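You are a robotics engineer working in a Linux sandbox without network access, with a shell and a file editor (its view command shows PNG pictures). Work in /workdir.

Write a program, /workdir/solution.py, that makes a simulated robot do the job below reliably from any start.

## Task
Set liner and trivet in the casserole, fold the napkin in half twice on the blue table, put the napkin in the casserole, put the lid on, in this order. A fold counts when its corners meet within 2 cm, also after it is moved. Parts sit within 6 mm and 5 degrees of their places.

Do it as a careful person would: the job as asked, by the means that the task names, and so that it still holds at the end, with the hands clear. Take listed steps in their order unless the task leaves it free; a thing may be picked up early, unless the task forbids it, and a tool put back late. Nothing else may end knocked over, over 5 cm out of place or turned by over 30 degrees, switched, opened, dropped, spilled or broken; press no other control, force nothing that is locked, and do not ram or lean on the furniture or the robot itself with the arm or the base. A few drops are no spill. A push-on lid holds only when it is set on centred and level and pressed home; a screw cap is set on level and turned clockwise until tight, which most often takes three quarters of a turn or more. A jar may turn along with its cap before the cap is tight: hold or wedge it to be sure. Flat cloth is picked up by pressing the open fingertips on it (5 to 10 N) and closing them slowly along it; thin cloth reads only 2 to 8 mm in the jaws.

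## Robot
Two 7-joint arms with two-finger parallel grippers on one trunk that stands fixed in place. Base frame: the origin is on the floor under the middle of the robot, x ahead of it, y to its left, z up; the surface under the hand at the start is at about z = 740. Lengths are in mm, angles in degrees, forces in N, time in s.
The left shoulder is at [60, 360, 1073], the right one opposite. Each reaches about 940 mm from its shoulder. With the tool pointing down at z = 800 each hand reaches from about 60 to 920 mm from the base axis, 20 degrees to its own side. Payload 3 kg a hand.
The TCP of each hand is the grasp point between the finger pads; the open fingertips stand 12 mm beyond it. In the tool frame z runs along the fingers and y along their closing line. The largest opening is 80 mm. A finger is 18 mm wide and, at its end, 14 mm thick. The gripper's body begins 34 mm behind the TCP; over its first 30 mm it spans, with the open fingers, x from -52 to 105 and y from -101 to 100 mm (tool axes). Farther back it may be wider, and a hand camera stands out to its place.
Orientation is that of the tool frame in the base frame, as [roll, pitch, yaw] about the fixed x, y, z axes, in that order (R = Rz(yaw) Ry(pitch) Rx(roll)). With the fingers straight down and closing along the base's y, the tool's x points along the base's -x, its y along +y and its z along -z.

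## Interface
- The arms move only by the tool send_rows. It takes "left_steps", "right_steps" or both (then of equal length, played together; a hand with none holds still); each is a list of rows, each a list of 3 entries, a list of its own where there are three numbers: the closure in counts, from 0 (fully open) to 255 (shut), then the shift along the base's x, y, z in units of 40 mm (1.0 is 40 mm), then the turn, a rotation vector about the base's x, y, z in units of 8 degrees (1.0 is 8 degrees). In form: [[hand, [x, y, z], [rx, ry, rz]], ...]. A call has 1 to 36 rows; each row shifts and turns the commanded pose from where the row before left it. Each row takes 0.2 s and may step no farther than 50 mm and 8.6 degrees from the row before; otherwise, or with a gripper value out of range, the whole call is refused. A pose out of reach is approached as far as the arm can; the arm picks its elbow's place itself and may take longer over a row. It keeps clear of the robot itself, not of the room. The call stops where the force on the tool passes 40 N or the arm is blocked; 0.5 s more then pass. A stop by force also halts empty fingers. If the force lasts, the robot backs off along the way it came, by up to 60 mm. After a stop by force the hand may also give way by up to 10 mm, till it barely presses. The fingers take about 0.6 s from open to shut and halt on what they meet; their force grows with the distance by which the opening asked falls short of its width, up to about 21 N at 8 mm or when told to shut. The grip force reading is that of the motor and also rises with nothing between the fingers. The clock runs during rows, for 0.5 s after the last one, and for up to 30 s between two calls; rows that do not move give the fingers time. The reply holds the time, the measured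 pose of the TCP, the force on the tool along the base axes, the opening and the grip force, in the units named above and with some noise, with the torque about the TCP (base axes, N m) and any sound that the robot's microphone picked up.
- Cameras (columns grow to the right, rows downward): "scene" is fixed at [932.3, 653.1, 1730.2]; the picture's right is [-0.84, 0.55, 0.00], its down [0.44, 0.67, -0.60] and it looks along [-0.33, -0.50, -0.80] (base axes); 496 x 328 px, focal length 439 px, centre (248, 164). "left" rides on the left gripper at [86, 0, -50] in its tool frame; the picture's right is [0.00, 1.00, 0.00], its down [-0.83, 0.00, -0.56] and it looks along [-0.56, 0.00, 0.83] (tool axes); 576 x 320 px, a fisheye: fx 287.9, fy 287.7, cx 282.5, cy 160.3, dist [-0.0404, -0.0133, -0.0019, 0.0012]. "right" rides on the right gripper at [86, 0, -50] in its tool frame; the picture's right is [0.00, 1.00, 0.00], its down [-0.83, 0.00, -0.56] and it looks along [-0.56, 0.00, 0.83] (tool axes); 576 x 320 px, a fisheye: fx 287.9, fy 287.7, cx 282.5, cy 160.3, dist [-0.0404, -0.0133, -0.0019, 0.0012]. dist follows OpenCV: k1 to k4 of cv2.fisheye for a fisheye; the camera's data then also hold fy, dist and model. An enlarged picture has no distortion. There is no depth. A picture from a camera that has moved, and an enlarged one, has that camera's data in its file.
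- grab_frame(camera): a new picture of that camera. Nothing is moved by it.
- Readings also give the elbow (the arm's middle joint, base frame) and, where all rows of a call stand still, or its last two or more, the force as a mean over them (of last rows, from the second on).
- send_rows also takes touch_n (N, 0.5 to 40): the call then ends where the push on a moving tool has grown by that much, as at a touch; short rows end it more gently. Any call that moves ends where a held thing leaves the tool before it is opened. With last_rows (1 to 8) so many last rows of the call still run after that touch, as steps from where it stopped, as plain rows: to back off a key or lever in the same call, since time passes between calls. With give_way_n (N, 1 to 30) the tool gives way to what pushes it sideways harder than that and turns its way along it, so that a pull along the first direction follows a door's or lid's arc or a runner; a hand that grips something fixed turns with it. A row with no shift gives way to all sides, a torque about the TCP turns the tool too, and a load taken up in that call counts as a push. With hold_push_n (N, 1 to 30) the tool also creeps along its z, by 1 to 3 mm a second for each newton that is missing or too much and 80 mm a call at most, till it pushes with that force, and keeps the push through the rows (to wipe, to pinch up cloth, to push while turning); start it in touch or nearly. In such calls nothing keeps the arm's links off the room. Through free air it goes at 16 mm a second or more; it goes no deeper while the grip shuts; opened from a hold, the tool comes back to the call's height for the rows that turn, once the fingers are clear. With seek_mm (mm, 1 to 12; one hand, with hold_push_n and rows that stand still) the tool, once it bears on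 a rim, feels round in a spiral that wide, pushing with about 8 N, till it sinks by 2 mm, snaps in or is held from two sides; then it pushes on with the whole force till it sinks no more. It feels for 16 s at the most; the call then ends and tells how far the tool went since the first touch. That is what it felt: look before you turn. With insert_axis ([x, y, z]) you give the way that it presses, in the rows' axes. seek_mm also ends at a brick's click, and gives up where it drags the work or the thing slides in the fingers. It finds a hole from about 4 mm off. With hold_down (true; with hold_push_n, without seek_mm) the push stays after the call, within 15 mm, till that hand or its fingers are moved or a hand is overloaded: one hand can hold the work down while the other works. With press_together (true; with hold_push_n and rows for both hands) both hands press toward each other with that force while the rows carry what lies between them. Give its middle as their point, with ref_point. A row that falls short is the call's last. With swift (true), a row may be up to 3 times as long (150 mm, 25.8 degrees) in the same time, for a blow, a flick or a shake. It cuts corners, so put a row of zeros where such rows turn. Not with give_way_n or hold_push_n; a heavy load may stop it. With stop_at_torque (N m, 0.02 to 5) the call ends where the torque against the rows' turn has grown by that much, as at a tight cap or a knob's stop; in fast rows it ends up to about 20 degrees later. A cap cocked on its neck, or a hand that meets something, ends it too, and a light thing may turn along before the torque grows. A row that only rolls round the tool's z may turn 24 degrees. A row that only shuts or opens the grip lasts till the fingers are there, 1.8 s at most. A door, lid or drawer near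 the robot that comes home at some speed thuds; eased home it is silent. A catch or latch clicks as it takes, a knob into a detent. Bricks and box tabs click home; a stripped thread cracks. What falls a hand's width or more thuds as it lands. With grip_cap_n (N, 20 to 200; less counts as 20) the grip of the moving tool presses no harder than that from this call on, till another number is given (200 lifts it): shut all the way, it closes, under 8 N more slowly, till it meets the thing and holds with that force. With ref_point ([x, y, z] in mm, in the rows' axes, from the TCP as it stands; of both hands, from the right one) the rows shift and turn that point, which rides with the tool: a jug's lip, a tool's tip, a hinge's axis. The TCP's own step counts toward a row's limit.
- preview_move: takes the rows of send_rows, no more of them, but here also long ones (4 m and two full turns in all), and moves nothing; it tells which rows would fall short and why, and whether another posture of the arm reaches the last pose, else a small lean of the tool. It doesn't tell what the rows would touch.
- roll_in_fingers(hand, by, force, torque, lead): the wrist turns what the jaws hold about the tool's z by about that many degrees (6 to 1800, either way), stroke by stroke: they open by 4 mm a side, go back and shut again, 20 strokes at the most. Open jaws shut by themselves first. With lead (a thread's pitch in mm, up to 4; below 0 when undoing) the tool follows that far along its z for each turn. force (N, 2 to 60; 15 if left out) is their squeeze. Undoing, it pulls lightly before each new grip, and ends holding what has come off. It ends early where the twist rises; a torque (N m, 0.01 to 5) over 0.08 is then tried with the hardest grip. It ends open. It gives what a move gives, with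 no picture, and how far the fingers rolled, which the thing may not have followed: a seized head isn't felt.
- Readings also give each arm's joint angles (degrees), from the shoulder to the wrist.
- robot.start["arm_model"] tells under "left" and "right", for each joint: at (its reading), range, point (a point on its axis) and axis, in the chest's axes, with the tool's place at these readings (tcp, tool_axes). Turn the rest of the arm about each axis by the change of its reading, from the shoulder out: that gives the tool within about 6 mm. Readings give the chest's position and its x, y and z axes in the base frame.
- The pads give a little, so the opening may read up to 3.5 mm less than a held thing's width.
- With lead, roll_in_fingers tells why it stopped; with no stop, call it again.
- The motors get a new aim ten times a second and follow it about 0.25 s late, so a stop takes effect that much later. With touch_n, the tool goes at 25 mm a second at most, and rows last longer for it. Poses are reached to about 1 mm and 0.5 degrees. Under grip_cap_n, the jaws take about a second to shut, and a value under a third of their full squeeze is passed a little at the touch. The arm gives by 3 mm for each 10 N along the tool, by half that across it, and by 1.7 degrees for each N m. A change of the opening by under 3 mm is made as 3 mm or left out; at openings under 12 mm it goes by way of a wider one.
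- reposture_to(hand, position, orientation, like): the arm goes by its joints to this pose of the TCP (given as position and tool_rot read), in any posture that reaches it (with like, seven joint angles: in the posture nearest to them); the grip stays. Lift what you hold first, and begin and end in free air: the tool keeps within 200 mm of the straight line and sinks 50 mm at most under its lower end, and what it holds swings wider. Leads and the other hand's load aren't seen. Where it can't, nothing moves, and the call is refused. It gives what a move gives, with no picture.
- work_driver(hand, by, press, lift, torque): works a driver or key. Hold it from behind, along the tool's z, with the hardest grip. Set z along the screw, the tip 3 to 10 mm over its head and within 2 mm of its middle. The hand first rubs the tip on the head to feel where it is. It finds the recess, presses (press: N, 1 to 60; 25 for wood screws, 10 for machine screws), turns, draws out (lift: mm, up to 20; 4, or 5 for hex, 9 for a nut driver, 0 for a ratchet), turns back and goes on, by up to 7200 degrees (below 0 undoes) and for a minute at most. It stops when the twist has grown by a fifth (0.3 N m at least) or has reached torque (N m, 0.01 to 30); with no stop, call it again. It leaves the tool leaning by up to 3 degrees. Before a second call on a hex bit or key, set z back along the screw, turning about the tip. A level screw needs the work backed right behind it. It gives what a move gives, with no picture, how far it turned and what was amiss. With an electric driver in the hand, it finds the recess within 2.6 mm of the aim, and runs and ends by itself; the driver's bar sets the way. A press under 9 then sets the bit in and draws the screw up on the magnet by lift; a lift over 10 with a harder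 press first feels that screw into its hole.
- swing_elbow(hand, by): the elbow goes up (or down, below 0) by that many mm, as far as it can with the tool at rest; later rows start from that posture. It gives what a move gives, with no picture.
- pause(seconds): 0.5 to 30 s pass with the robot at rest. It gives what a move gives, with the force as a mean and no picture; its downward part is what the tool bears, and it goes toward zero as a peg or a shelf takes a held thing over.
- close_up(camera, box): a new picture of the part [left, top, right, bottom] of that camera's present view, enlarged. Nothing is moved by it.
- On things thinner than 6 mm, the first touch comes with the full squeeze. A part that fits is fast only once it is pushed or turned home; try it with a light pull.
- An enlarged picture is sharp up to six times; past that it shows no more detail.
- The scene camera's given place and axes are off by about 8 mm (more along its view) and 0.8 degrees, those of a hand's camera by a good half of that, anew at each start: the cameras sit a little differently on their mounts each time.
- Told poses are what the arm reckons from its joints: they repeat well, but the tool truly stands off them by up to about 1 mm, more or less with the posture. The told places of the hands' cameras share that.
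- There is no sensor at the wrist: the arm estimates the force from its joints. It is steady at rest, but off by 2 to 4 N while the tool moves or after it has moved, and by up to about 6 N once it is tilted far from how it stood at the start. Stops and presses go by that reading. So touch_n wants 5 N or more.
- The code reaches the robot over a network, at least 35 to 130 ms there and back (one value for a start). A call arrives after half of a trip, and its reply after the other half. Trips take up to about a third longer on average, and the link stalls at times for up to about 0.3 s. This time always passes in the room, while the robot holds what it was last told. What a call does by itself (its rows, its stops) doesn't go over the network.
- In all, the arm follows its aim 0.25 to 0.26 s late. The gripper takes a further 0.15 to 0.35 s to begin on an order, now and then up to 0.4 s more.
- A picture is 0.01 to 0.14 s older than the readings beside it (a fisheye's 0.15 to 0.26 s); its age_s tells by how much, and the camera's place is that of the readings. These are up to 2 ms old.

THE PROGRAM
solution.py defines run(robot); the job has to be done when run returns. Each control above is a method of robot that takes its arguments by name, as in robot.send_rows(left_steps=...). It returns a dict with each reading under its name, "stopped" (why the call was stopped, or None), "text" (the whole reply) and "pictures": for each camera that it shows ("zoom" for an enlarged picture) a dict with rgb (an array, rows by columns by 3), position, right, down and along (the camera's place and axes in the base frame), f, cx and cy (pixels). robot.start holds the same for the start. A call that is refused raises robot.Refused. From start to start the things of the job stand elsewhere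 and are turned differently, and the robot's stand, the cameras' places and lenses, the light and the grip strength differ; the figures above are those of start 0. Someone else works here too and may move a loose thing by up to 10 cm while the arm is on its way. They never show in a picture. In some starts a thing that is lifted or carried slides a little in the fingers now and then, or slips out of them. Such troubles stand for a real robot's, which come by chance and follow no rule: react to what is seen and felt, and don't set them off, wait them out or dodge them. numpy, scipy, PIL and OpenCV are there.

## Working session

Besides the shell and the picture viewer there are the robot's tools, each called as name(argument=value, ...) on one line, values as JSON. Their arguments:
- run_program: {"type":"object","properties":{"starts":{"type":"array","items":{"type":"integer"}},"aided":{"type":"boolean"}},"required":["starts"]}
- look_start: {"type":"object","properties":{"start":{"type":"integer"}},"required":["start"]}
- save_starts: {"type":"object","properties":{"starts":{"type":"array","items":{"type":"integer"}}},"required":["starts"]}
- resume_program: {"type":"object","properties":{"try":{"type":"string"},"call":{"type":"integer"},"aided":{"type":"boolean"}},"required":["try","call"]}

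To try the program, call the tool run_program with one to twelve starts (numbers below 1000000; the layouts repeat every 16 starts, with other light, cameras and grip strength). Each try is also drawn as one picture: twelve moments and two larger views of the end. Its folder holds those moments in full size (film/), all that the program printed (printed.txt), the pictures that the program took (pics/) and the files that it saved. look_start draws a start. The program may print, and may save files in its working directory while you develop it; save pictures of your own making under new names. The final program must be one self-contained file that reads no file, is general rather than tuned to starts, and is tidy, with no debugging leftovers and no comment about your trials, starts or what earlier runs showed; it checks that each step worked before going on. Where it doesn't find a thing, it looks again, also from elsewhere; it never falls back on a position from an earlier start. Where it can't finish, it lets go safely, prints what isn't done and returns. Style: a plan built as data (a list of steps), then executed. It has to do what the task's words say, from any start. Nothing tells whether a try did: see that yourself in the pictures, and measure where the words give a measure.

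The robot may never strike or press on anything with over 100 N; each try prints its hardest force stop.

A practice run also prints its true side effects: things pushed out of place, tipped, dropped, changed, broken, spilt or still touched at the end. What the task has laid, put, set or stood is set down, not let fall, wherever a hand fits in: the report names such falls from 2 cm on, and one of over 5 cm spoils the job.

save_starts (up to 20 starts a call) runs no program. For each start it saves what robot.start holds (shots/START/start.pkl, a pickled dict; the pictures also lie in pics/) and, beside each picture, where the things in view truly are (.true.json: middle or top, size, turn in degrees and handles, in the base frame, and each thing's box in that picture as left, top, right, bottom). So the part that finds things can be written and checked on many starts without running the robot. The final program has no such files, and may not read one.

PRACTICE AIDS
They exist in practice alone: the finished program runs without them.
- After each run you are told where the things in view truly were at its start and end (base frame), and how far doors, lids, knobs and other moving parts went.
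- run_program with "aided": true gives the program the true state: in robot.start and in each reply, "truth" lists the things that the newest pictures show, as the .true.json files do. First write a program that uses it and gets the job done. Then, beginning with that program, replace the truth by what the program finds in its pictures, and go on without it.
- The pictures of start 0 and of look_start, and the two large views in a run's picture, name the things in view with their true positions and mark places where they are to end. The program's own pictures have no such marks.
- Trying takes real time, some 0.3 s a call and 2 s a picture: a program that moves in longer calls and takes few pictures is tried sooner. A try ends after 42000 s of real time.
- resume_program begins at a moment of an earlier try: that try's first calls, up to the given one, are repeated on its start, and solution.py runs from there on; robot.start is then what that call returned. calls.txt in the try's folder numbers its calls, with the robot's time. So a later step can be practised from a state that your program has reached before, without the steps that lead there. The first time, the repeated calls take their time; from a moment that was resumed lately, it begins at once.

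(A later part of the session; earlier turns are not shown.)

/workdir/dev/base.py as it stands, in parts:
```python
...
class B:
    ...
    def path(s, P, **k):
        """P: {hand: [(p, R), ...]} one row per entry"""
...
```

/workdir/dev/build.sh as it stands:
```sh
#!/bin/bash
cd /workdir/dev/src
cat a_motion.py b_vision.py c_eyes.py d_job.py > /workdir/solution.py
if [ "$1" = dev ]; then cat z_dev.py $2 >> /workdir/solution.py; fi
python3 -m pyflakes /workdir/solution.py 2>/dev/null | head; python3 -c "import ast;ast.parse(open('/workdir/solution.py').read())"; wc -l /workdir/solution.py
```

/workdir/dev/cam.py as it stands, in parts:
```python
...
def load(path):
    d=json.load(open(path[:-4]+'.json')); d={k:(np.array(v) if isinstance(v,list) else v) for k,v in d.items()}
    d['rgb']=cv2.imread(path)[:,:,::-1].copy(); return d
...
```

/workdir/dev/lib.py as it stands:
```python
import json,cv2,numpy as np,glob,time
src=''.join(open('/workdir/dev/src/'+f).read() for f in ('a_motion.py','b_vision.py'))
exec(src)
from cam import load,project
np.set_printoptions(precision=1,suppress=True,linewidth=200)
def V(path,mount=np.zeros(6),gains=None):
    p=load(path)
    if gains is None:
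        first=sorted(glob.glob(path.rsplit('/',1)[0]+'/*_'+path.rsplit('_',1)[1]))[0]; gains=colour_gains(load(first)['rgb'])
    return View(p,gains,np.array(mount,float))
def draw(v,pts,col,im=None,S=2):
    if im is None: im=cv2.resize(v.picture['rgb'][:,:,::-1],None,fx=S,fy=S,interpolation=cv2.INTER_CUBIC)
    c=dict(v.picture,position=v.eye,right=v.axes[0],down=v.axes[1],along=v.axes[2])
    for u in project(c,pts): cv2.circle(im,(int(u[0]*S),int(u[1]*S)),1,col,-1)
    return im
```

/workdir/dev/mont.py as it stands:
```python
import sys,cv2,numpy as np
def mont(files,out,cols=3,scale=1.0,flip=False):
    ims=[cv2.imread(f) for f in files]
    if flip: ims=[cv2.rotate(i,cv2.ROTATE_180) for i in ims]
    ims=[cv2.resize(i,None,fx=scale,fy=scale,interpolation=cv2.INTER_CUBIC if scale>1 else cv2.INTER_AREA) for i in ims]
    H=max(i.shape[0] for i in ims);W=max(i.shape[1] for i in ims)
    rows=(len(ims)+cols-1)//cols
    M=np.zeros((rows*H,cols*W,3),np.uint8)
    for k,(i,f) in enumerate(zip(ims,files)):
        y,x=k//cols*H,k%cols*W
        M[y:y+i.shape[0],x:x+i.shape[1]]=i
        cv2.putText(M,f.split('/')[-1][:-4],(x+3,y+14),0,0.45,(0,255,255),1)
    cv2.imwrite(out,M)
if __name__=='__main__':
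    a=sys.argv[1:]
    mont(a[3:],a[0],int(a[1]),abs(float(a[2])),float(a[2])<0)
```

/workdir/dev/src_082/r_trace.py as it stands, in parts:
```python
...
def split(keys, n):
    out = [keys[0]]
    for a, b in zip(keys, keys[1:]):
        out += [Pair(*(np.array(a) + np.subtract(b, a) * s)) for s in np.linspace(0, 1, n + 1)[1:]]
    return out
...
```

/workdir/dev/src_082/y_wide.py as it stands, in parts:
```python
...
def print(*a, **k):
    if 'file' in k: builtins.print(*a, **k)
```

View /workdir/dev/m.png

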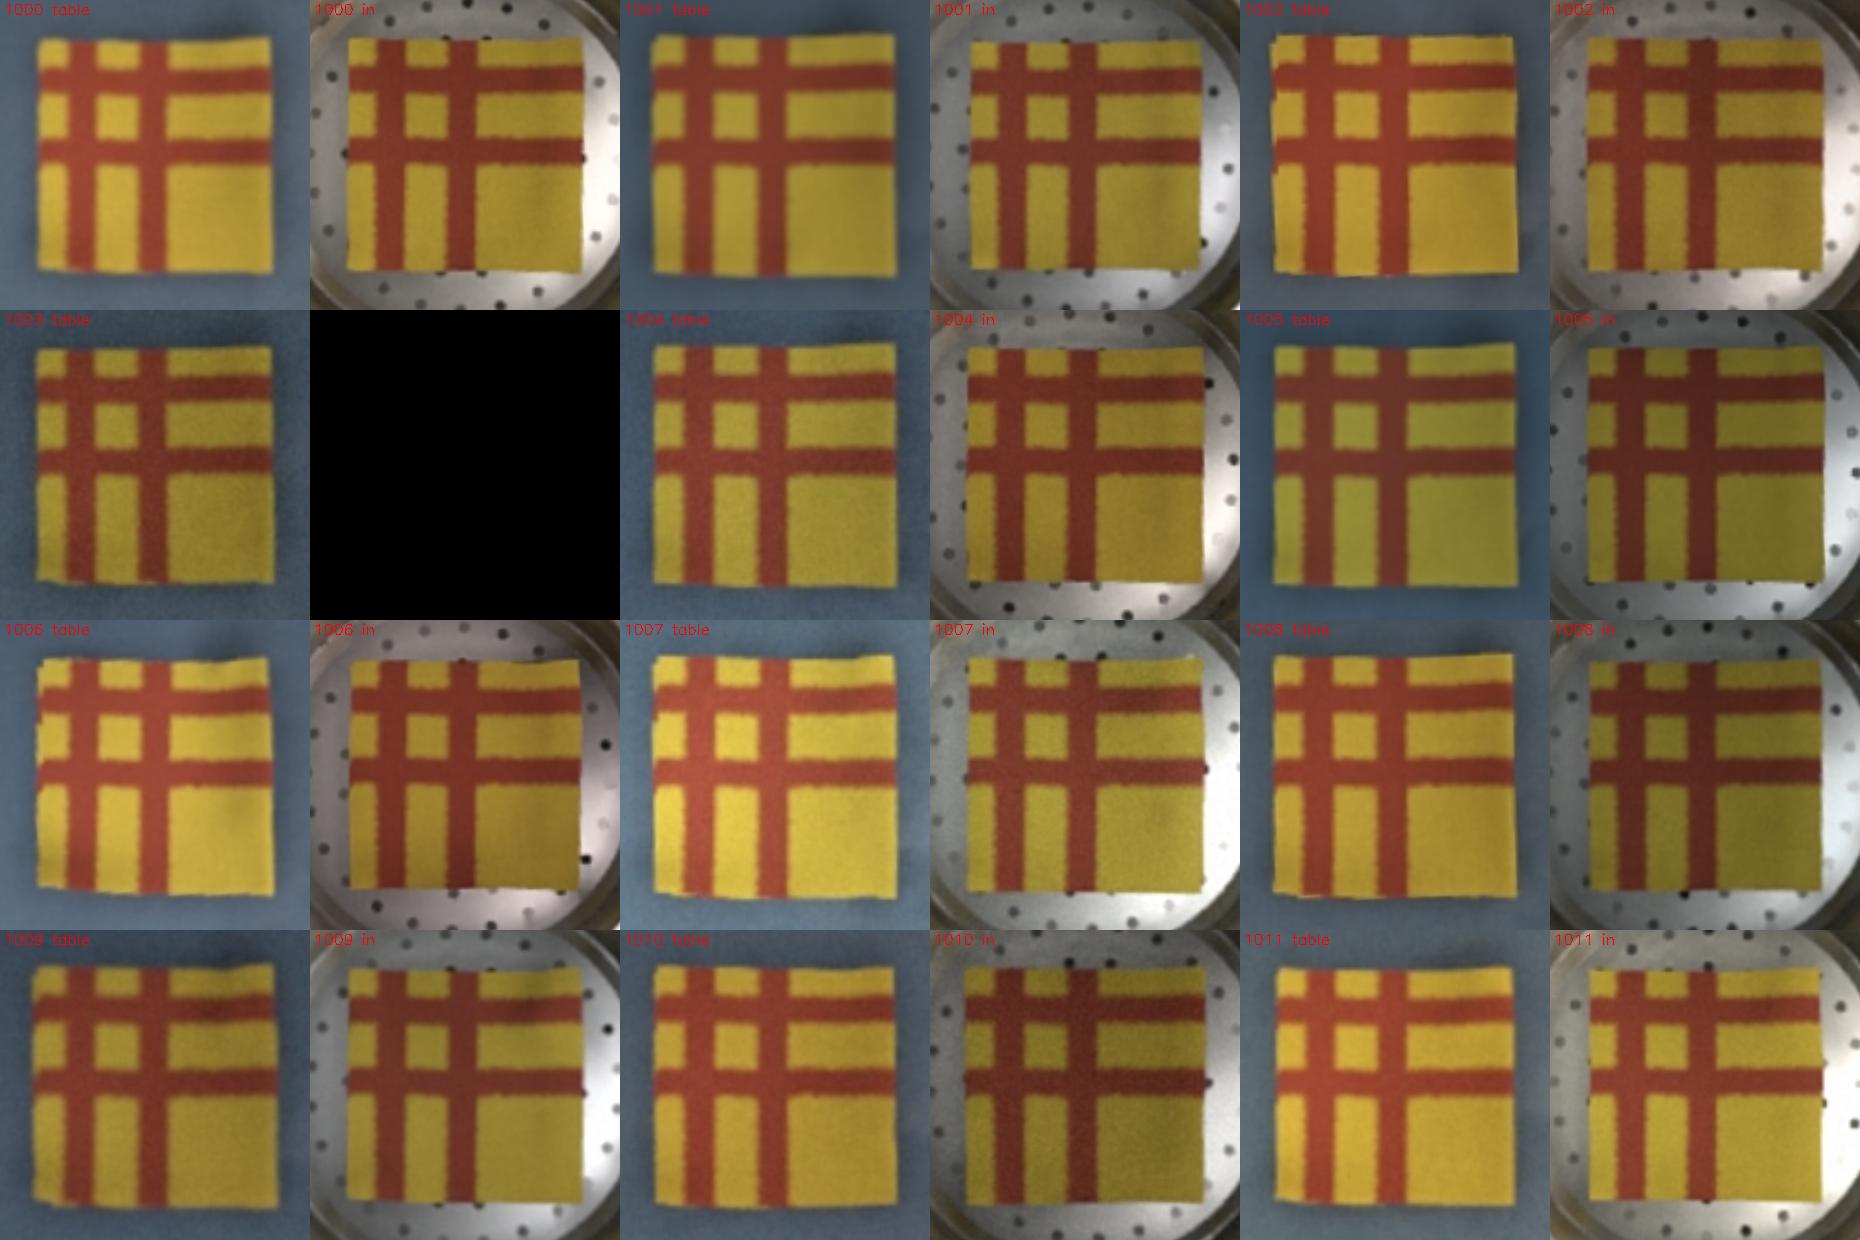

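```bash
cd /workdir/runs/082_start1009 && sed -n 226,290p calls.txt | awk '{printf "%s:%s:%s ", $1,$2,substr($4,1,4)}'; echo; ls . film; ls pics/*.png | tail -14 | tr '\n' ' '; cd ../082_start1003; for f in $(ls pics/*.json | tail -9); do echo $f $(python3 -c "import json;print(json.load(open('$f'))['position'])"); done
```

```text
226:396.4:paus 227:396.4:grab 228:404.0:send 229:409.0:send 230:410.9:send 231:412.7:send 232:414.3:send 233:415.1:send 234:415.8:send 235:416.6:send 236:417.3:send 237:418.2:send 238:418.9:send 239:419.7:send 240:420.4:send 241:421.2:send 242:423.1:send 243:423.9:send 244:424.8:send 245:426.9:send 246:431.2:repo 247:431.9:send 248:434.3:send 249:438.5:repo 250:439.6:paus 251:439.6:grab 252:440.7:repo 253:441.7:paus 254:441.8:grab 255:443.9:repo 256:445.0:paus 257:445.0:grab 258:448.8:repo 259:450.6:send 260:454.5:repo 261:455.6:send 262:456.8:paus 263:456.8:grab 264:460.4:send 265:462.4:send 266:464.2:send 267:466.1:send 268:470.8:send 269:474.4:repo 270:475.4:paus 271:475.4:grab 272:478.1:repo 273:479.2:paus 274:479.2:grab 275:480.2:send 276:481.6:send 277:484.5:send 278:485.3:send 279:487.2:send 280:488.6:send 281:489.6:send 282:491.3:send 283:494.6:repo 284:497.1:repo 285:498.2:paus 286:498.3:grab 287:500.9:repo 
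.:
calls.txt
film
film.png
pics
printed.txt
solution.py

film:
00_0s.png
01_25s.png
02_51s.png
03_79s.png
04_102s.png
05_132s.png
06_171s.png
07_212s.png
08_266s.png
09_331s.png
10_411s.png
11_501s.png
pics/222_right.png pics/229_left.png pics/230_right.png pics/243_left.png pics/247_right.png pics/251_left.png pics/266_right.png pics/292_right.png pics/295_right.png pics/298_right.png pics/304_left.png pics/313_right.png pics/316_right.png pics/329_right.png pics/257_left.json [521.6, 141.4, 1044.4]
pics/272_right.json [533.6, -335.4, 987.2]
pics/284_right.json [510.0, -186.6, 1089.0]
pics/287_right.json [510.1, -187.2, 1126.1]
pics/290_right.json [702.0, -113.1, 1075.0]
pics/296_right.json [886.2, -50.7, 902.1]
pics/304_left.json [408.7, 92.3, 1079.5]
pics/307_left.json [639.8, 62.0, 1119.3]
pics/320_right.json [510.3, -187.3, 1163.7]
```

```bash
cd /workdir/dev && sed -i 's/<3.5:/<9:/' chk.py && python3 chk.py 082 | grep 1003; cp /workdir/solution.py final_082.py; ./build.sh dev
```

```text
start1003 table #212 125x126 [131. 129.] in #244 118x119 [122. 121.]
1374 /workdir/solution.py
```

run_program(starts=[20004,20005,20006,20007,20008,20009,20010,20011,20012,20013,20014,20015], aided=true)

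```text
start 20004: the program ran to its end; ended at 509 s after 289 calls; force stops 0; side effects: none; picture: runs/083_start20004/film.png
truly, at the start (base frame, mm): casserole middle [492.0, -195.0, 768.0], turned -94.0 degrees; steel liner middle [550.0, -504.0, 767.0], turned 64.0 degrees; steel trivet middle [501.0, 405.0, 750.0], turned -61.0 degrees; napkin middle [520.0, 88.0, 741.0], its own corners [[384.0, 208.0, 741.0], [405.0, -50.0, 743.0], [656.0, -33.0, 743.0], [642.0, 225.0, 742.0]], 100% lying open; blue table top [700.0, -50.0, 740.0], turned -90.0 degrees; casserole top [492.0, -195.0, 756.0], turned -94.0 degrees; casserole lid middle [867.0, 42.0, 763.0], turned 65.0 degrees
truly, at the end (base frame, mm): casserole middle [492.0, -195.0, 768.0], turned -94.0 degrees; steel liner middle [494.0, -194.0, 775.0], turned 67.0 degrees; steel trivet middle [493.0, -193.0, 762.0], turned -61.0 degrees; napkin middle [521.0, 139.0, 743.0], its own corners [[645.0, 207.0, 742.0], [479.0, 16.0, 741.0], [479.0, 6.0, 741.0], [646.0, 142.0, 742.0]], 52% lying open; blue table top [700.0, -50.0, 740.0], turned -90.0 degrees; casserole top [492.0, -195.0, 756.0], turned -94.0 degrees; casserole lid middle [867.0, 42.0, 763.0], turned 65.0 degrees
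fold the napkin in half again: the pinch did not gather all layers evenly
fold the napkin in half again: the pinch did not gather all layers evenly
fold the napkin in half again: the pinch did not gather all layers evenly
fold the napkin in half again: the napkin does not lie as it should for this fold
fold the napkin in half again: the napkin does not lie as it should for this fold
fold the napkin in half again: the napkin does not lie as it should for this fold
fold the napkin in half again: the napkin does not lie as it should for this fold
fold the napkin in half again: the napkin does not lie as it should for this fold
fold the napkin in half again: the napkin does not lie as it should for this fold
fold the napkin in half again: the napkin does not lie as it should for this fold
Not done: fold the napkin in half again; put the napkin in the casserole; put the lid on

start 20005: the program ran to its end; ended at 505 s after 280 calls; force stops 0; side effects: none; picture: runs/083_start20005/film.png
truly, at the start (base frame, mm): casserole middle [504.0, -244.0, 768.0], turned 90.0 degrees; steel liner middle [544.0, -521.0, 767.0], turned -10.0 degrees; steel trivet middle [439.0, 422.0, 750.0], turned -20.0 degrees; napkin middle [520.0, 88.0, 741.0], its own corners [[384.0, 208.0, 741.0], [405.0, -50.0, 743.0], [656.0, -33.0, 743.0], [642.0, 225.0, 742.0]], 100% lying open; blue table top [700.0, -50.0, 740.0], turned -90.0 degrees; casserole top [504.0, -244.0, 756.0], turned 90.0 degrees; casserole lid middle [821.0, 22.0, 763.0], turned -107.0 degrees
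truly, at the end (base frame, mm): casserole middle [504.0, -244.0, 768.0], turned 90.0 degrees; steel liner middle [504.0, -244.0, 775.0], turned -7.0 degrees; napkin middle [503.0, -248.0, 758.0], its own corners [[540.0, -327.0, 760.0], [538.0, -325.0, 758.0], [534.0, -328.0, 757.0], [539.0, -328.0, 762.0]], 27% lying open; blue table top [700.0, -50.0, 740.0], turned -90.0 degrees; casserole lid middle [505.0, -242.0, 817.0], turned -106.0 degrees
Done.

start 20006: the program ran to its end; ended at 545 s after 298 calls; force stops 0; side effects: none; picture: runs/083_start20006/film.png
truly, at the start (base frame, mm): casserole middle [582.0, -172.0, 768.0], turned -90.0 degrees; steel liner middle [608.0, -474.0, 767.0], turned -161.0 degrees; steel trivet middle [627.0, 426.0, 750.0], turned 124.0 degrees; napkin middle [520.0, 138.0, 741.0], its own corners [[384.0, 258.0, 741.0], [405.0, 0.0, 743.0], [656.0, 17.0, 743.0], [642.0, 275.0, 742.0]], 100% lying open; blue table top [700.0, 0.0, 740.0], turned -90.0 degrees; casserole top [582.0, -172.0, 756.0], turned -90.0 degrees; casserole lid middle [879.0, 20.0, 763.0], turned -102.0 degrees
truly, at the end (base frame, mm): casserole middle [581.0, -172.0, 768.0], turned -90.0 degrees; steel liner middle [583.0, -172.0, 775.0], turned -156.0 degrees; steel trivet middle [583.0, -172.0, 762.0], turned 127.0 degrees; napkin middle [582.0, -175.0, 759.0], its own corners [[629.0, -250.0, 760.0], [629.0, -246.0, 758.0], [621.0, -252.0, 757.0], [625.0, -251.0, 761.0]], 27% lying open; blue table top [700.0, 0.0, 740.0], turned -90.0 degrees; casserole top [581.0, -172.0, 756.0], turned -90.0 degrees; casserole lid middle [583.0, -172.0, 817.0], turned -101.0 degrees
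set the liner in the casserole: the liner has been moved
Done.

start 20007: the program ran to its end; ended at 485 s after 264 calls; force stops 0; side effects: none; picture: runs/083_start20007/film.png
truly, at the start (base frame, mm): casserole middle [624.0, -67.0, 768.0], turned -89.0 degrees; steel liner middle [652.0, -337.0, 767.0], turned -5.0 degrees; steel trivet middle [688.0, 542.0, 750.0], turned 50.0 degrees; napkin middle [620.0, 238.0, 741.0], its own corners [[484.0, 358.0, 741.0], [505.0, 100.0, 743.0], [756.0, 117.0, 743.0], [742.0, 375.0, 742.0]], 100% lying open; blue table top [800.0, 100.0, 740.0], turned -90.0 degrees; casserole top [624.0, -67.0, 756.0], turned -89.0 degrees; casserole lid middle [902.0, 143.0, 763.0], turned 88.0 degrees
truly, at the end (base frame, mm): casserole middle [623.0, -67.0, 768.0], turned -89.0 degrees; steel liner middle [624.0, -67.0, 775.0], turned -8.0 degrees; blue table top [800.0, 100.0, 740.0], turned -90.0 degrees; casserole lid middle [625.0, -67.0, 817.0], turned 88.0 degrees
Done.

start 20008: the program ran to its end; ended at 480 s after 265 calls; force stops 0; side effects: none; picture: runs/083_start20008/film.png
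truly, at the start (base frame, mm): casserole middle [494.0, -245.0, 768.0], turned -91.0 degrees; steel liner middle [493.0, -565.0, 767.0], turned -121.0 degrees; steel trivet middle [643.0, 386.0, 750.0], turned 94.0 degrees; napkin middle [482.0, 34.0, 741.0], its own corners [[349.0, 157.0, 741.0], [363.0, -101.0, 742.0], [615.0, -90.0, 743.0], [607.0, 168.0, 742.0]], 100% lying open; blue table top [700.0, -100.0, 740.0], turned -90.0 degrees; casserole top [494.0, -245.0, 756.0], turned -91.0 degrees; casserole lid middle [822.0, 41.0, 763.0], turned 1.0 degrees
truly, at the end (base frame, mm): casserole middle [494.0, -245.0, 768.0], turned -91.0 degrees; steel liner middle [495.0, -245.0, 775.0], turned -121.0 degrees; steel trivet middle [496.0, -244.0, 762.0], turned 96.0 degrees; napkin middle [492.0, -247.0, 759.0], its own corners [[525.0, -329.0, 760.0], [522.0, -325.0, 758.0], [518.0, -328.0, 757.0], [525.0, -330.0, 762.0]], 27% lying open; blue table top [700.0, -100.0, 740.0], turned -90.0 degrees; casserole lid middle [495.0, -244.0, 817.0], turned 1.0 degrees
Done.

start 20009: the program ran to its end; ended at 499 s after 262 calls; force stops 0; side effects: none; picture: runs/083_start20009/film.png
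truly, at the start (base frame, mm): casserole middle [550.0, -176.0, 768.0], turned 177.0 degrees; steel liner middle [523.0, -487.0, 767.0], turned -179.0 degrees; steel trivet middle [671.0, 473.0, 750.0], turned 165.0 degrees; napkin middle [570.0, 138.0, 741.0], its own corners [[434.0, 258.0, 741.0], [455.0, 0.0, 743.0], [706.0, 17.0, 743.0], [692.0, 275.0, 742.0]], 100% lying open; blue table top [750.0, 0.0, 740.0], turned -90.0 degrees; casserole top [550.0, -176.0, 756.0], turned 177.0 degrees; casserole lid middle [912.0, -101.0, 763.0], turned 67.0 degrees
truly, at the end (base frame, mm): casserole middle [549.0, -176.0, 768.0], turned 177.0 degrees; steel liner middle [551.0, -176.0, 775.0], turned -180.0 degrees; steel trivet middle [552.0, -175.0, 762.0], turned 164.0 degrees; blue table top [750.0, 0.0, 740.0], turned -90.0 degrees; casserole lid middle [552.0, -177.0, 817.0], turned 68.0 degrees
Done.

start 20010: the program ran to its end; ended at 502 s after 286 calls; force stops 0; side effects: none; picture: runs/083_start20010/film.png
truly, at the start (base frame, mm): casserole middle [541.0, -235.0, 768.0], turned -91.0 degrees; steel liner middle [536.0, -524.0, 767.0], turned 17.0 degrees; steel trivet middle [589.0, 376.0, 750.0], turned 124.0 degrees; napkin middle [559.0, 81.0, 741.0], its own corners [[430.0, 208.0, 741.0], [436.0, -50.0, 742.0], [688.0, -47.0, 743.0], [688.0, 211.0, 742.0]], 100% lying open; blue table top [750.0, -50.0, 740.0], turned -90.0 degrees; casserole top [541.0, -235.0, 756.0], turned -91.0 degrees; casserole lid middle [897.0, -172.0, 763.0], turned 137.0 degrees
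truly, at the end (base frame, mm): casserole middle [541.0, -234.0, 768.0], turned -91.0 degrees; steel liner middle [543.0, -235.0, 775.0], turned 20.0 degrees; steel trivet middle [542.0, -233.0, 762.0], turned 127.0 degrees; blue table top [750.0, -50.0, 740.0], turned -90.0 degrees; casserole lid middle [544.0, -235.0, 817.0], turned 136.0 degrees
set the liner in the casserole: the liner has been moved
Done.

start 20011: the program ran to its end; ended at 486 s after 275 calls; force stops 0; side effects: none; picture: runs/083_start20011/film.png
truly, at the start (base frame, mm): casserole middle [508.0, -188.0, 768.0], turned -93.0 degrees; steel liner middle [588.0, -511.0, 767.0], turned -61.0 degrees; steel trivet middle [540.0, 359.0, 750.0], turned 6.0 degrees; napkin middle [487.0, 113.0, 741.0], its own corners [[347.0, 229.0, 741.0], [376.0, -29.0, 742.0], [627.0, -3.0, 743.0], [604.0, 254.0, 742.0]], 100% lying open; blue table top [700.0, -50.0, 740.0], turned -90.0 degrees; casserole top [508.0, -188.0, 756.0], turned -93.0 degrees; casserole lid middle [828.0, -72.0, 763.0], turned -113.0 degrees
truly, at the end (base frame, mm): casserole middle [508.0, -188.0, 768.0], turned -93.0 degrees; steel liner middle [509.0, -188.0, 775.0], turned -61.0 degrees; steel trivet middle [509.0, -187.0, 762.0], turned 8.0 degrees; blue table top [700.0, -50.0, 740.0], turned -90.0 degrees; casserole lid middle [509.0, -189.0, 817.0], turned -113.0 degrees
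set the liner in the casserole: the liner has been moved
Done.

start 20012: the program ran to its end; ended at 528 s after 285 calls; force stops 0; side effects: none; picture: runs/083_start20012/film.png
truly, at the start (base frame, mm): casserole middle [582.0, -53.0, 768.0], turned -93.0 degrees; steel liner middle [595.0, -346.0, 767.0], turned -103.0 degrees; steel trivet middle [665.0, 528.0, 750.0], turned 135.0 degrees; napkin middle [494.0, 243.0, 741.0], its own corners [[365.0, 370.0, 741.0], [371.0, 111.0, 742.0], [623.0, 115.0, 743.0], [623.0, 373.0, 742.0]], 100% lying open; blue table top [700.0, 100.0, 740.0], turned -90.0 degrees; casserole top [582.0, -53.0, 756.0], turned -93.0 degrees; casserole lid middle [894.0, 166.0, 763.0], turned 124.0 degrees
truly, at the end (base frame, mm): casserole middle [583.0, -53.0, 768.0], turned -93.0 degrees; blue table top [700.0, 100.0, 740.0], turned -90.0 degrees; casserole lid middle [585.0, -54.0, 817.0], turned 125.0 degrees
put the lid on: stopped in row 6 (left hand): the held thing left the tool; the commanded pose is now the measured one
Done.

start 20013: the program ran to its end; ended at 507 s after 272 calls; force stops 0; side effects: none; picture: runs/083_start20013/film.png
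truly, at the start (base frame, mm): casserole middle [542.0, -111.0, 768.0], turned -93.0 degrees; steel liner middle [550.0, -446.0, 767.0], turned -87.0 degrees; steel trivet middle [540.0, 488.0, 750.0], turned -117.0 degrees; napkin middle [483.0, 177.0, 741.0], its own corners [[342.0, 292.0, 741.0], [372.0, 35.0, 741.0], [622.0, 61.0, 743.0], [599.0, 318.0, 742.0]], 100% lying open; blue table top [700.0, 50.0, 740.0], turned -90.0 degrees; casserole top [542.0, -111.0, 756.0], turned -93.0 degrees; casserole lid middle [855.0, 178.0, 763.0], turned 23.0 degrees
truly, at the end (base frame, mm): casserole middle [541.0, -112.0, 768.0], turned -94.0 degrees; steel liner middle [541.0, -111.0, 775.0], turned -83.0 degrees; steel trivet middle [542.0, -110.0, 762.0], turned -115.0 degrees; blue table top [700.0, 50.0, 740.0], turned -90.0 degrees; casserole lid middle [542.0, -111.0, 817.0], turned 23.0 degrees
Done.

start 20014: the program ran to its end; ended at 522 s after 281 calls; force stops 0; side effects: none; picture: runs/083_start20014/film.png
truly, at the start (base frame, mm): casserole middle [563.0, -42.0, 768.0], turned -86.0 degrees; steel liner middle [593.0, -367.0, 767.0], turned 60.0 degrees; steel trivet middle [511.0, 587.0, 750.0], turned 79.0 degrees; napkin middle [545.0, 233.0, 741.0], its own corners [[408.0, 352.0, 741.0], [431.0, 94.0, 742.0], [682.0, 113.0, 743.0], [666.0, 371.0, 742.0]], 100% lying open; blue table top [750.0, 100.0, 740.0], turned -90.0 degrees; casserole top [563.0, -42.0, 756.0], turned -86.0 degrees; casserole lid middle [882.0, 107.0, 763.0], turned -92.0 degrees
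truly, at the end (base frame, mm): casserole middle [562.0, -42.0, 768.0], turned -86.0 degrees; steel liner middle [565.0, -42.0, 775.0], turned 61.0 degrees; blue table top [750.0, 100.0, 740.0], turned -90.0 degrees; casserole lid middle [565.0, -41.0, 817.0], turned -93.0 degrees
Done.

start 20015: the program ran to its end; ended at 574 s after 309 calls; force stops 0; side effects: none; picture: runs/083_start20015/film.png
truly, at the start (base frame, mm): casserole middle [499.0, -134.0, 768.0], turned 11.0 degrees; steel liner middle [487.0, -423.0, 767.0], turned 179.0 degrees; steel trivet middle [630.0, 499.0, 750.0], turned 116.0 degrees; napkin middle [520.0, 188.0, 741.0], its own corners [[384.0, 308.0, 741.0], [405.0, 50.0, 743.0], [656.0, 67.0, 743.0], [642.0, 325.0, 742.0]], 100% lying open; blue table top [700.0, 50.0, 740.0], turned -90.0 degrees; casserole top [499.0, -134.0, 756.0], turned 11.0 degrees; casserole lid middle [850.0, 70.0, 763.0], turned 177.0 degrees
truly, at the end (base frame, mm): casserole middle [499.0, -133.0, 768.0], turned 11.0 degrees; steel liner middle [500.0, -133.0, 775.0], turned 142.0 degrees; blue table top [700.0, 50.0, 740.0], turned -90.0 degrees; casserole lid middle [500.0, -133.0, 817.0], turned 177.0 degrees
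set the liner in the casserole: stopped in row 7 (right hand): the held thing left the tool; the commanded pose is now the measured one
Done.
```

```bash
cd /workdir/dev && python3 fs.py 083; grep -v "posture\|SHORT" ../runs/083_start20004/log.txt | sed -n '/fold the napkin in half$/,$p' | head -24 | tr -s ' ' | cut -c1-190; python3 - <<'E'
import cv2
im=cv2.imread('/workdir/dev/m.png'); cv2.imwrite('/workdir/dev/m2.png',im[310:620,0:620])
E
```

```text
20004: e-30,-60 l14,16 [136,108,114,110] w[8.5,3.1] d[22,22,33,23] !! e-33,-63 l14,15 [140,112,100,116] w[8.8,9.9] d[10,18,24,19] !! e-35,-64 l13,14 [136,132,96,116] w[1.7,2] d[2,18,24,28] !! e-18,-61 l40,6 !! e-17,-61 l40,6 !! e-17,-61 l40,6 !! e-17,-61 l40,6 !! e-17,-61 l40,7 !! e-17,-61 l40,6 !! e-17,-61 l40,6 !!
20005: e-59,-55 l1,-1 [124,123,106,108] w[4,3.4] d[21,24,21,25] r[4,3.4] 128x127 S11[[3,7],[-3,10],[-4,1]] | sc[2.2,4] r[2.2,4] 125x126 S6[[1,3],[-3,5],[-3,1]]
20006: e-58,-56 l0,0 [122,121,106,112] w[2.4,2.7] d[19,23,20,23] r[2.4,2.7] 125x127 S12[[6,2],[-3,9],[-5,2]] | sc[2.4,3.4] r[2.4,3.4] 126x127 S11[[3,1],[-5,8],[-3,3]]
20007: e-59,-59 l2,0 [124,122,110,114] w[4.5,5] d[18,21,17,21] r[4.5,3.4] 127x128 S9[[4,3],[-2,8],[-4,1]] | sc[2.5,3.6] r[2.5,3.6] 125x126 S7[[2,1],[-4,5],[-2,1]]
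20008: e-60,-56 l0,0 [124,122,106,110] w[4.1,2.5] d[21,22,22,22] r[4.1,2.5] 129x126 S12[[4,9],[-2,12],[-2,2]] | sc[2.4,4.1] r[2.4,3.8] 125x125 S9[[3,4],[-1,7],[0,-1]]
20009: e-58,-58 l2,1 [123,119,110,113] w[4.2,3.4] d[20,20,21,21] r[4.2,3.4] 127x128 S9[[4,5],[-2,9],[-3,2]] | sc[2.7,4.4] r[2.7,4.4] 126x127 S7[[1,2],[-3,5],[-2,1]]
20010: e-59,-57 l0,0 [124,126,110,112] w[4.1,3.2] d[18,20,19,21] r[4.1,3.2] 128x128 S12[[4,7],[-3,11],[-4,1]] | sc[2.9,4.1] r[2.9,4.1] 126x126 S6[[1,1],[-3,4],[-1,0]]
20011: e-60,-60 l0,1 [122,118,110,112] w[4.1,4.9] d[19,20,19,21] r[4.1,4.9] 127x128 S8[[5,3],[1,8],[-2,2]] | sc[2.6,3.8] r[2.6,3.5] 125x126 S7[[2,2],[-2,6],[-2,2]]
20012: e-60,-56 l0,-2 [118,124,108,110] w[4.2,2.6] d[18,23,18,23] r[4.1,2.6] 128x128 S11[[3,6],[-2,10],[-2,1]] | sc[2.4,4.1] r[2.4,3.9] 127x126 S9[[0,4],[-5,6],[0,1]]
20013: e-59,-58 l0,1 [122,122,108,112] w[3.8,4.2] d[18,22,18,23] r[3.8,4.2] 126x128 S9[[6,3],[-1,7],[-2,0]] | sc[2.2,4.2] r[2.2,3.8] 125x126 S7[[2,1],[-4,5],[-1,1]]
20014: e-61,-58 l0,-1 [118,126,110,114] w[2.9,2.9] d[19,20,19,21] r[2.9,2.6] 128x128 S11[[3,7],[-2,11],[-2,2]] | sc[2.9,4.1] r[2.9,4.1] 126x126 S7[[1,3],[-4,6],[-1,1]]
20015: e-59,-57 l-1,-2 [117,121,108,111] w[3.5,3.2] d[20,23,21,22] r[3.5,3] 127x128 S11[[4,6],[-3,10],[-4,1]] | sc[2.4,4.1] r[2.4,3.8] 125x125 S6[[2,2],[-3,4],[-1,1]]
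 238 #152 == fold the napkin in half
 244 #156 cloth [521. 87.] line 93.7 255x252 box [-129. 130. -130. 129.] own [[129,129],[-129,124],[-129,-127],[130,-130]] S 363 top 7.0
 255 #160 slid [-3.5 54.9]
 260 #164 cloth [519. 140.] line 94.2 256x253 box [-130. 129. -130. 129.] own [[129,129],[-130,126],[-129,-127],[129,-130]] S 364 top 4.0
 278 #172 extent [125 126 43] w [38.4 37.7] True
 290 #178 extent [ 95 96 104 106] w [2. 1.7] drawn [32 19 38 20]
 302 #180 release [2. 1.7]
 319 #189 cloth [524. 146.] line 138.6 116x257 box [ -64. 64. -130. 129.] own [[-30,-144],[-59,113],[-64,129],[-56,-130]] S 276 top 34.0
 319 #189 == fold the napkin in half again
 322 #192 cloth [524. 146.] line 138.4 115x257 box [ -65. 63. -130. 129.] own [[-30,-144],[-60,113],[-65,129],[-56,-130]] S 276 top 34.0
 341 #200 extent [127 132 16] w [41.1 40.8] True
 356 #207 extent [136 108 114 110] w [8.5 3.1] drawn [22 22 33 23]
 367 #212 !! trouble
 380 #218 cloth [520. 146.] line 136.4 120x253 box [ -65. 62. -129. 128.] own [[-33,-143],[-63,113],[-65,128],[-60,-129]] S 273 top 30.0
 400 #226 extent [133 134 16] w [43.5 43.9] True
 409 #233 extent [140 112 100 116] w [8.8 9.9] drawn [10 18 24 19]
 421 #238 !! trouble
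 434 #244 cloth [520. 143.] line 134.3 121x251 box [ -65. 62. -128. 129.] own [[-35,-141],[-64,115],[-65,129],[-60,-128]] S 271 top 29.0
 454 #252 extent [130 138 17] w [37.7 37.7] True
 469 #259 extent [136 132 96 116] w [1.7 2. ] drawn [ 2 18 24 28]
 480 #264 !! trouble
 493 #270 cloth [522. 130.] line 129.2 131x231 box [ -69. 71. -129. 119.] own [[-18,-144],[-61,105],[-69,111],[-69,-104]] S 261 top 23.0
 493 #270 !! trouble
 495 #273 cloth [522. 130.] line 129.0 132x232 box [ -69. 71. -129. 119.] own [[-17,-144],[-61,105],[-69,111],[-68,-104]] S 261 top 23.0
```

View /workdir/dev/m2.png

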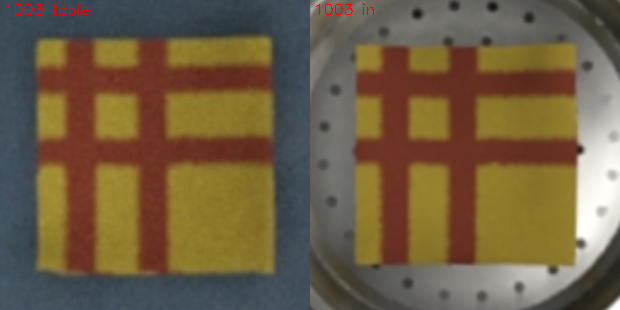

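```bash
cd /workdir/dev && cat > pk.py <<'E'
import sys,glob,os
d='/workdir/runs/'+sys.argv[1]
grabs=[int(l.split()[0]) for l in open(d+'/calls.txt') if 'grab_frame' in l]
pics=sorted(p for p in glob.glob(d+'/pics/*.png') if not os.path.basename(p).startswith('000'))
P=dict(zip(grabs,pics)); print(*[P[int(n)] for n in sys.argv[2:]])
E
python3 mont.py m.png 3 1 $(python3 pk.py 083_start20004 164 172 177 178 189 200); sed -n 164,182p ../runs/083_start20004/calls.txt | tr '\n' ';'; grep -n "#17[0-9] \|#16[5-9] " ../runs/083_start20004/log.txt | tr -s ' ' | cut -c1-200; echo; for f in ../runs/0{6[0-9],8[0-3]}_start*/log.txt; do sed -n '/fold the napkin in half$/,/half again/p' $f | grep drawn | head -1 | sed 's/.*extent//' | tr -d '[]' | awk '{printf "%d/%d ", $1+$2,$3+$4}'; done
```

```text
164 260.0 s grab_frame;165 262.7 s send_rows;166 266.8 s reposture_to;167 268.8 s send_rows;168 271.8 s reposture_to;169 273.9 s send_rows;170 277.1 s send_rows;171 278.2 s pause;172 278.4 s grab_frame;173 281.1 s send_rows;174 286.7 s send_rows;175 288.6 s send_rows;176 289.7 s pause;177 289.8 s grab_frame;178 290.0 s grab_frame;179 296.7 s send_rows;180 301.5 s send_rows;181 303.6 s send_rows;182 305.4 s send_rows;83: 267 #166 posture left [508. 269. 900.] [-76. 30. 84. 142. -45. 44. -43.] [ 180. 499. 1343.] dt 4.1
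84: 272 #168 posture right [527. 10. 900.] [ 1. 27. 39. 116. -24. 45. -40.] [ 259. -304. 1326.] dt 3.0
85: 278 #172 extent [125 126 43] w [38.4 37.7] True
86: 290 #178 extent [ 95 96 104 106] w [2. 1.7] drawn [32 19 38 20]

214/215 216/218 215/213 214/220 214/216 216/216 216/217 214/217 217/218 219/214 216/219 214/216 216/218 213/216 216/216 217/217 214/216 216/214 216/213 216/218 216/217 212/214 218/214 214/213 212/212 215/212 212/214 214/218 217/216 214/216 218/216 212/213 215/214 215/215 213/215 217/216 213/216 213/214 216/216 215/217 217/215 214/212 212/214 215/218 218/216 213/220 212/214 213/218 217/218 214/212 214/216 217/216 215/214 217/219 214/220 212/216 216/216 191/210 213/212 215/217 213/216 215/212 212/215 220/216 217/218 215/212 212/216 214/214 212/212 
```

View /workdir/dev/m.png

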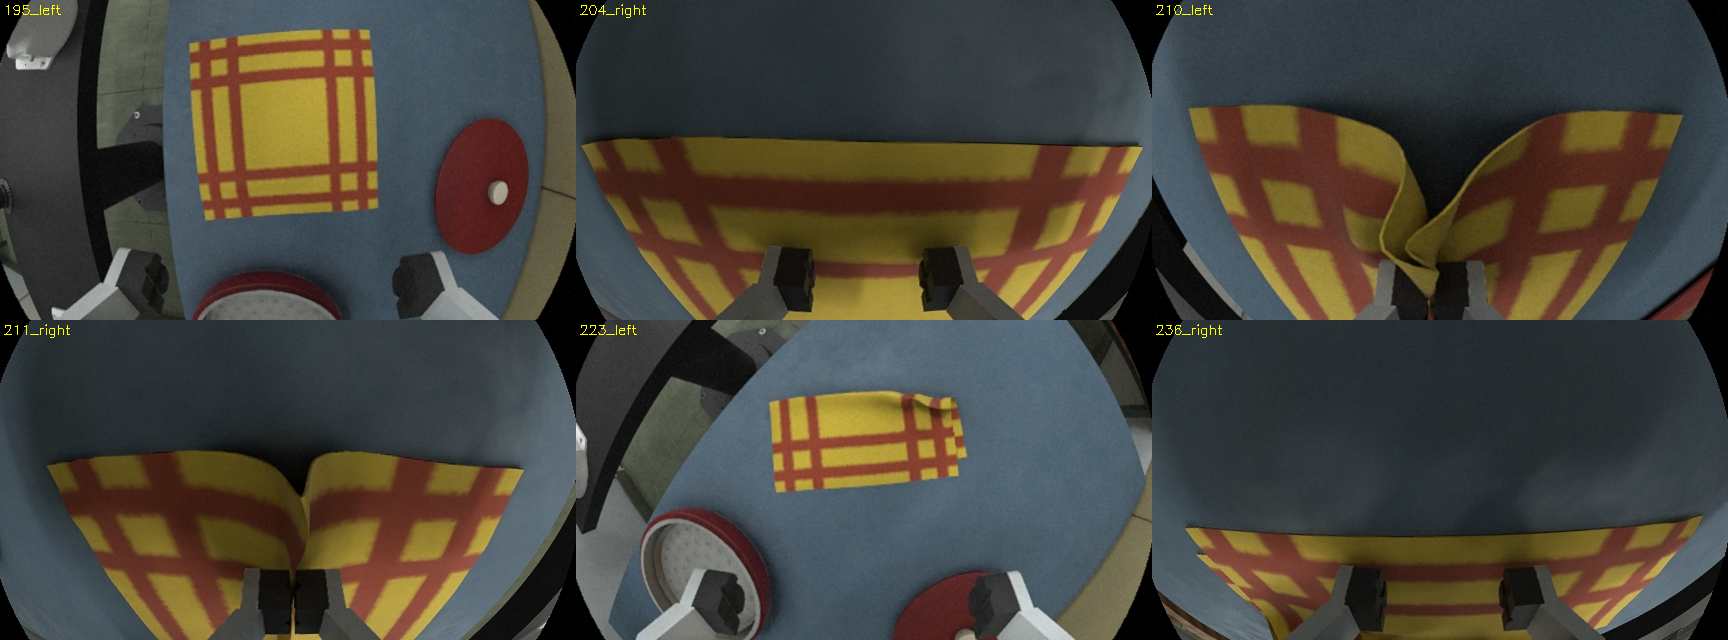

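```bash
cd /workdir/dev && cat full.sh src/r_p3.py src/x_res.py src/r_show.py; for f in ../runs/0{6[0-9],8[13]}_start*/log.txt; do sed -n '/half again/,/put the nap/p' $f | grep drawn | head -1 | sed 's/.*extent//' | tr -d '[]' | awk '{printf "%d/%d ", $1+$2,$3+$4}'; done
```

```text
#!/bin/bash
cd /workdir/dev/src; (cat a_motion.py b_vision.py c_eyes.py d_job.py; echo; echo "V = dict($1)"; cat $2) > /workdir/solution.py

def own_now(robot):
    robot.pause(seconds=0.5)
    for cam in ('right', 'scene', 'left'):
        for t in robot.grab_frame(camera=cam)['truth']:
            if t['name'] == 'napkin': return np.array(t['own_corners'])
def run(robot):
    v = dict(aim=0, along=0, opening=41, push=10, step=4, cap=0, tilts=[22] * 4); v.update(V)
    job = Job(robot); arms, f = job.arms, job.folder
    L, R = arms.pose('left')[0], arms.pose('right')[0]
    line = bearing(L - R)
    pair = Pair(*((L + R) / 2 + v['along'] * heading(line))[:2], TOUCH_Z, line, 100, 8).shifted(v['aim'])
    for h in HANDS: arms.set_opening(h, 41)
    C0 = own_now(robot)
    if v['aim'] or v['along']: arms.move_all(pair.shifted(up=6).poses(), 3)
    o = v['opening']
    if o != 41: arms.grip(HANDS, o)
    def rel(): return [np.round((arms.pose(h)[0] - at(C0.mean(0), 752)) @ turn(UP, line), 1).tolist() for h in HANDS]
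    out = [np.round((C0 - C0.mean(0)) @ heading(line), 1).tolist(), rel()]
    arms.slide_jaws([o] * 8, hold_push_n=v['push']); out += [rel()]
    arms.slide_jaws([*range(o - v['step'], 12, -v['step']), 0, 0, 0], hold_push_n=v['push']); out += [rel()]
    if v['cap']: arms.slide_jaws([0] * 5, grip_cap_n=v['cap'])
    arms.move_pair([pair, pair.shifted(up=24)], 4)
    e = heading(line + 90); d = (C0 - own_now(robot)) @ e * np.sign((C0 - C0.mean(0)) @ e)
    out += ['\nw', [arms.width(h) for h in HANDS], 'd', d.round().astype(int)[[0, 1, 3, 2]]]
    way = [key.about((520, 210))._replace(tilt=t) for key, t in zip(SECOND_FOLD.way, v['tilts'])]
    held = pair.shifted(up=RIDGE_LIFT, gap=way[0].gap)
    f.carry([held, held._replace(z=TOUCH_Z + 132), way[0]], 10); f.carry(way, 7)
    out += [[arms.width(h) for h in HANDS]]
    f.release(way[-1]); C = own_now(robot)
    print(V, *out, 'S', round(max(np.linalg.norm(a - b) for a in C for b in C)), ((C[1:] - C[0]) @ turn(UP, 100))[:, :2].round().astype(int).tolist())

def hang(arms, tag=''):
    arms.robot.grab_frame(camera='right')
    l, r = arms.pose('left')[0], arms.pose('right')[0]; m = (l + r) / 2; line = bearing(l - r)
    C = own() - m
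    print(tag, 'z %.0f' % (m[2] - 752), 'v', (C @ heading(line + 90)).round().astype(int).tolist(), 'h', (own()[:, 2] - 740).astype(int).tolist(), 'u', (C @ heading(line)).round().astype(int).tolist())
def run(robot):
    arms = Arms(Spy(robot)); arms.closure = dict.fromkeys(HANDS, 255)
    m = (arms.pose('left')[0] + arms.pose('right')[0]) / 2
    spot = np.round((m - np.array(SECOND_FOLD.way[0][:3])) / 5) * 5
    way = [k.about(spot) for k in SECOND_FOLD.way]
    print(spot, m, way[0])
    arms.move_pair(way, 7); hang(arms, 'as before')
    top = way[0]
    arms.move_pair([way[-1], way[-1].shifted(-10, 20), way[-1].shifted(-70, z=top.z), top], 10); hang(arms, 'up again')
    for k in range(3):
        arms.move_pair(way, 7); hang(arms, 'again')
        arms.move_pair([way[-1], way[-1].shifted(-10, 20), way[-1].shifted(-70, z=top.z), top], 10); hang(arms, 'up again')

np.set_printoptions(precision=1, suppress=True, linewidth=200)
def run(robot):
    arms = Arms(robot)
    def show(tag):
        s = arms.state
        r = robot.grab_frame(camera='right')
        print(tag, s['t'], *[s['right' + k] for k in ('_position', '_tool_rot', '_contact_force', '_joint angles', '_elbow')], [t.get('centre') for t in r['truth'] if t['name'] == 'steel liner'])
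    show('start')
    for h in HANDS: arms.set_opening(h, 0)
    for w in (12, 12, 16, 20, 24, 28, 28):
        arms.slide_jaws([w]); show(w)
    arms.state = robot.pause(seconds=1); show('pause')
240/220 231/222 249/216 248/215 244/218 242/218 238/221 241/223 240/220 254/220 246/224 238/216 238/223 241/219 238/216 236/210 244/220 245/217 243/221 241/220 248/223 236/219 240/218 244/215 240/208 240/223 237/218 243/221 240/222 239/216 243/221 245/217 246/212 244/221 241/221 238/224 237/218 244/224 247/214 243/218 246/224 246/216 242/223 250/222 240/222 242/218 244/220 244/224 238/219 
```

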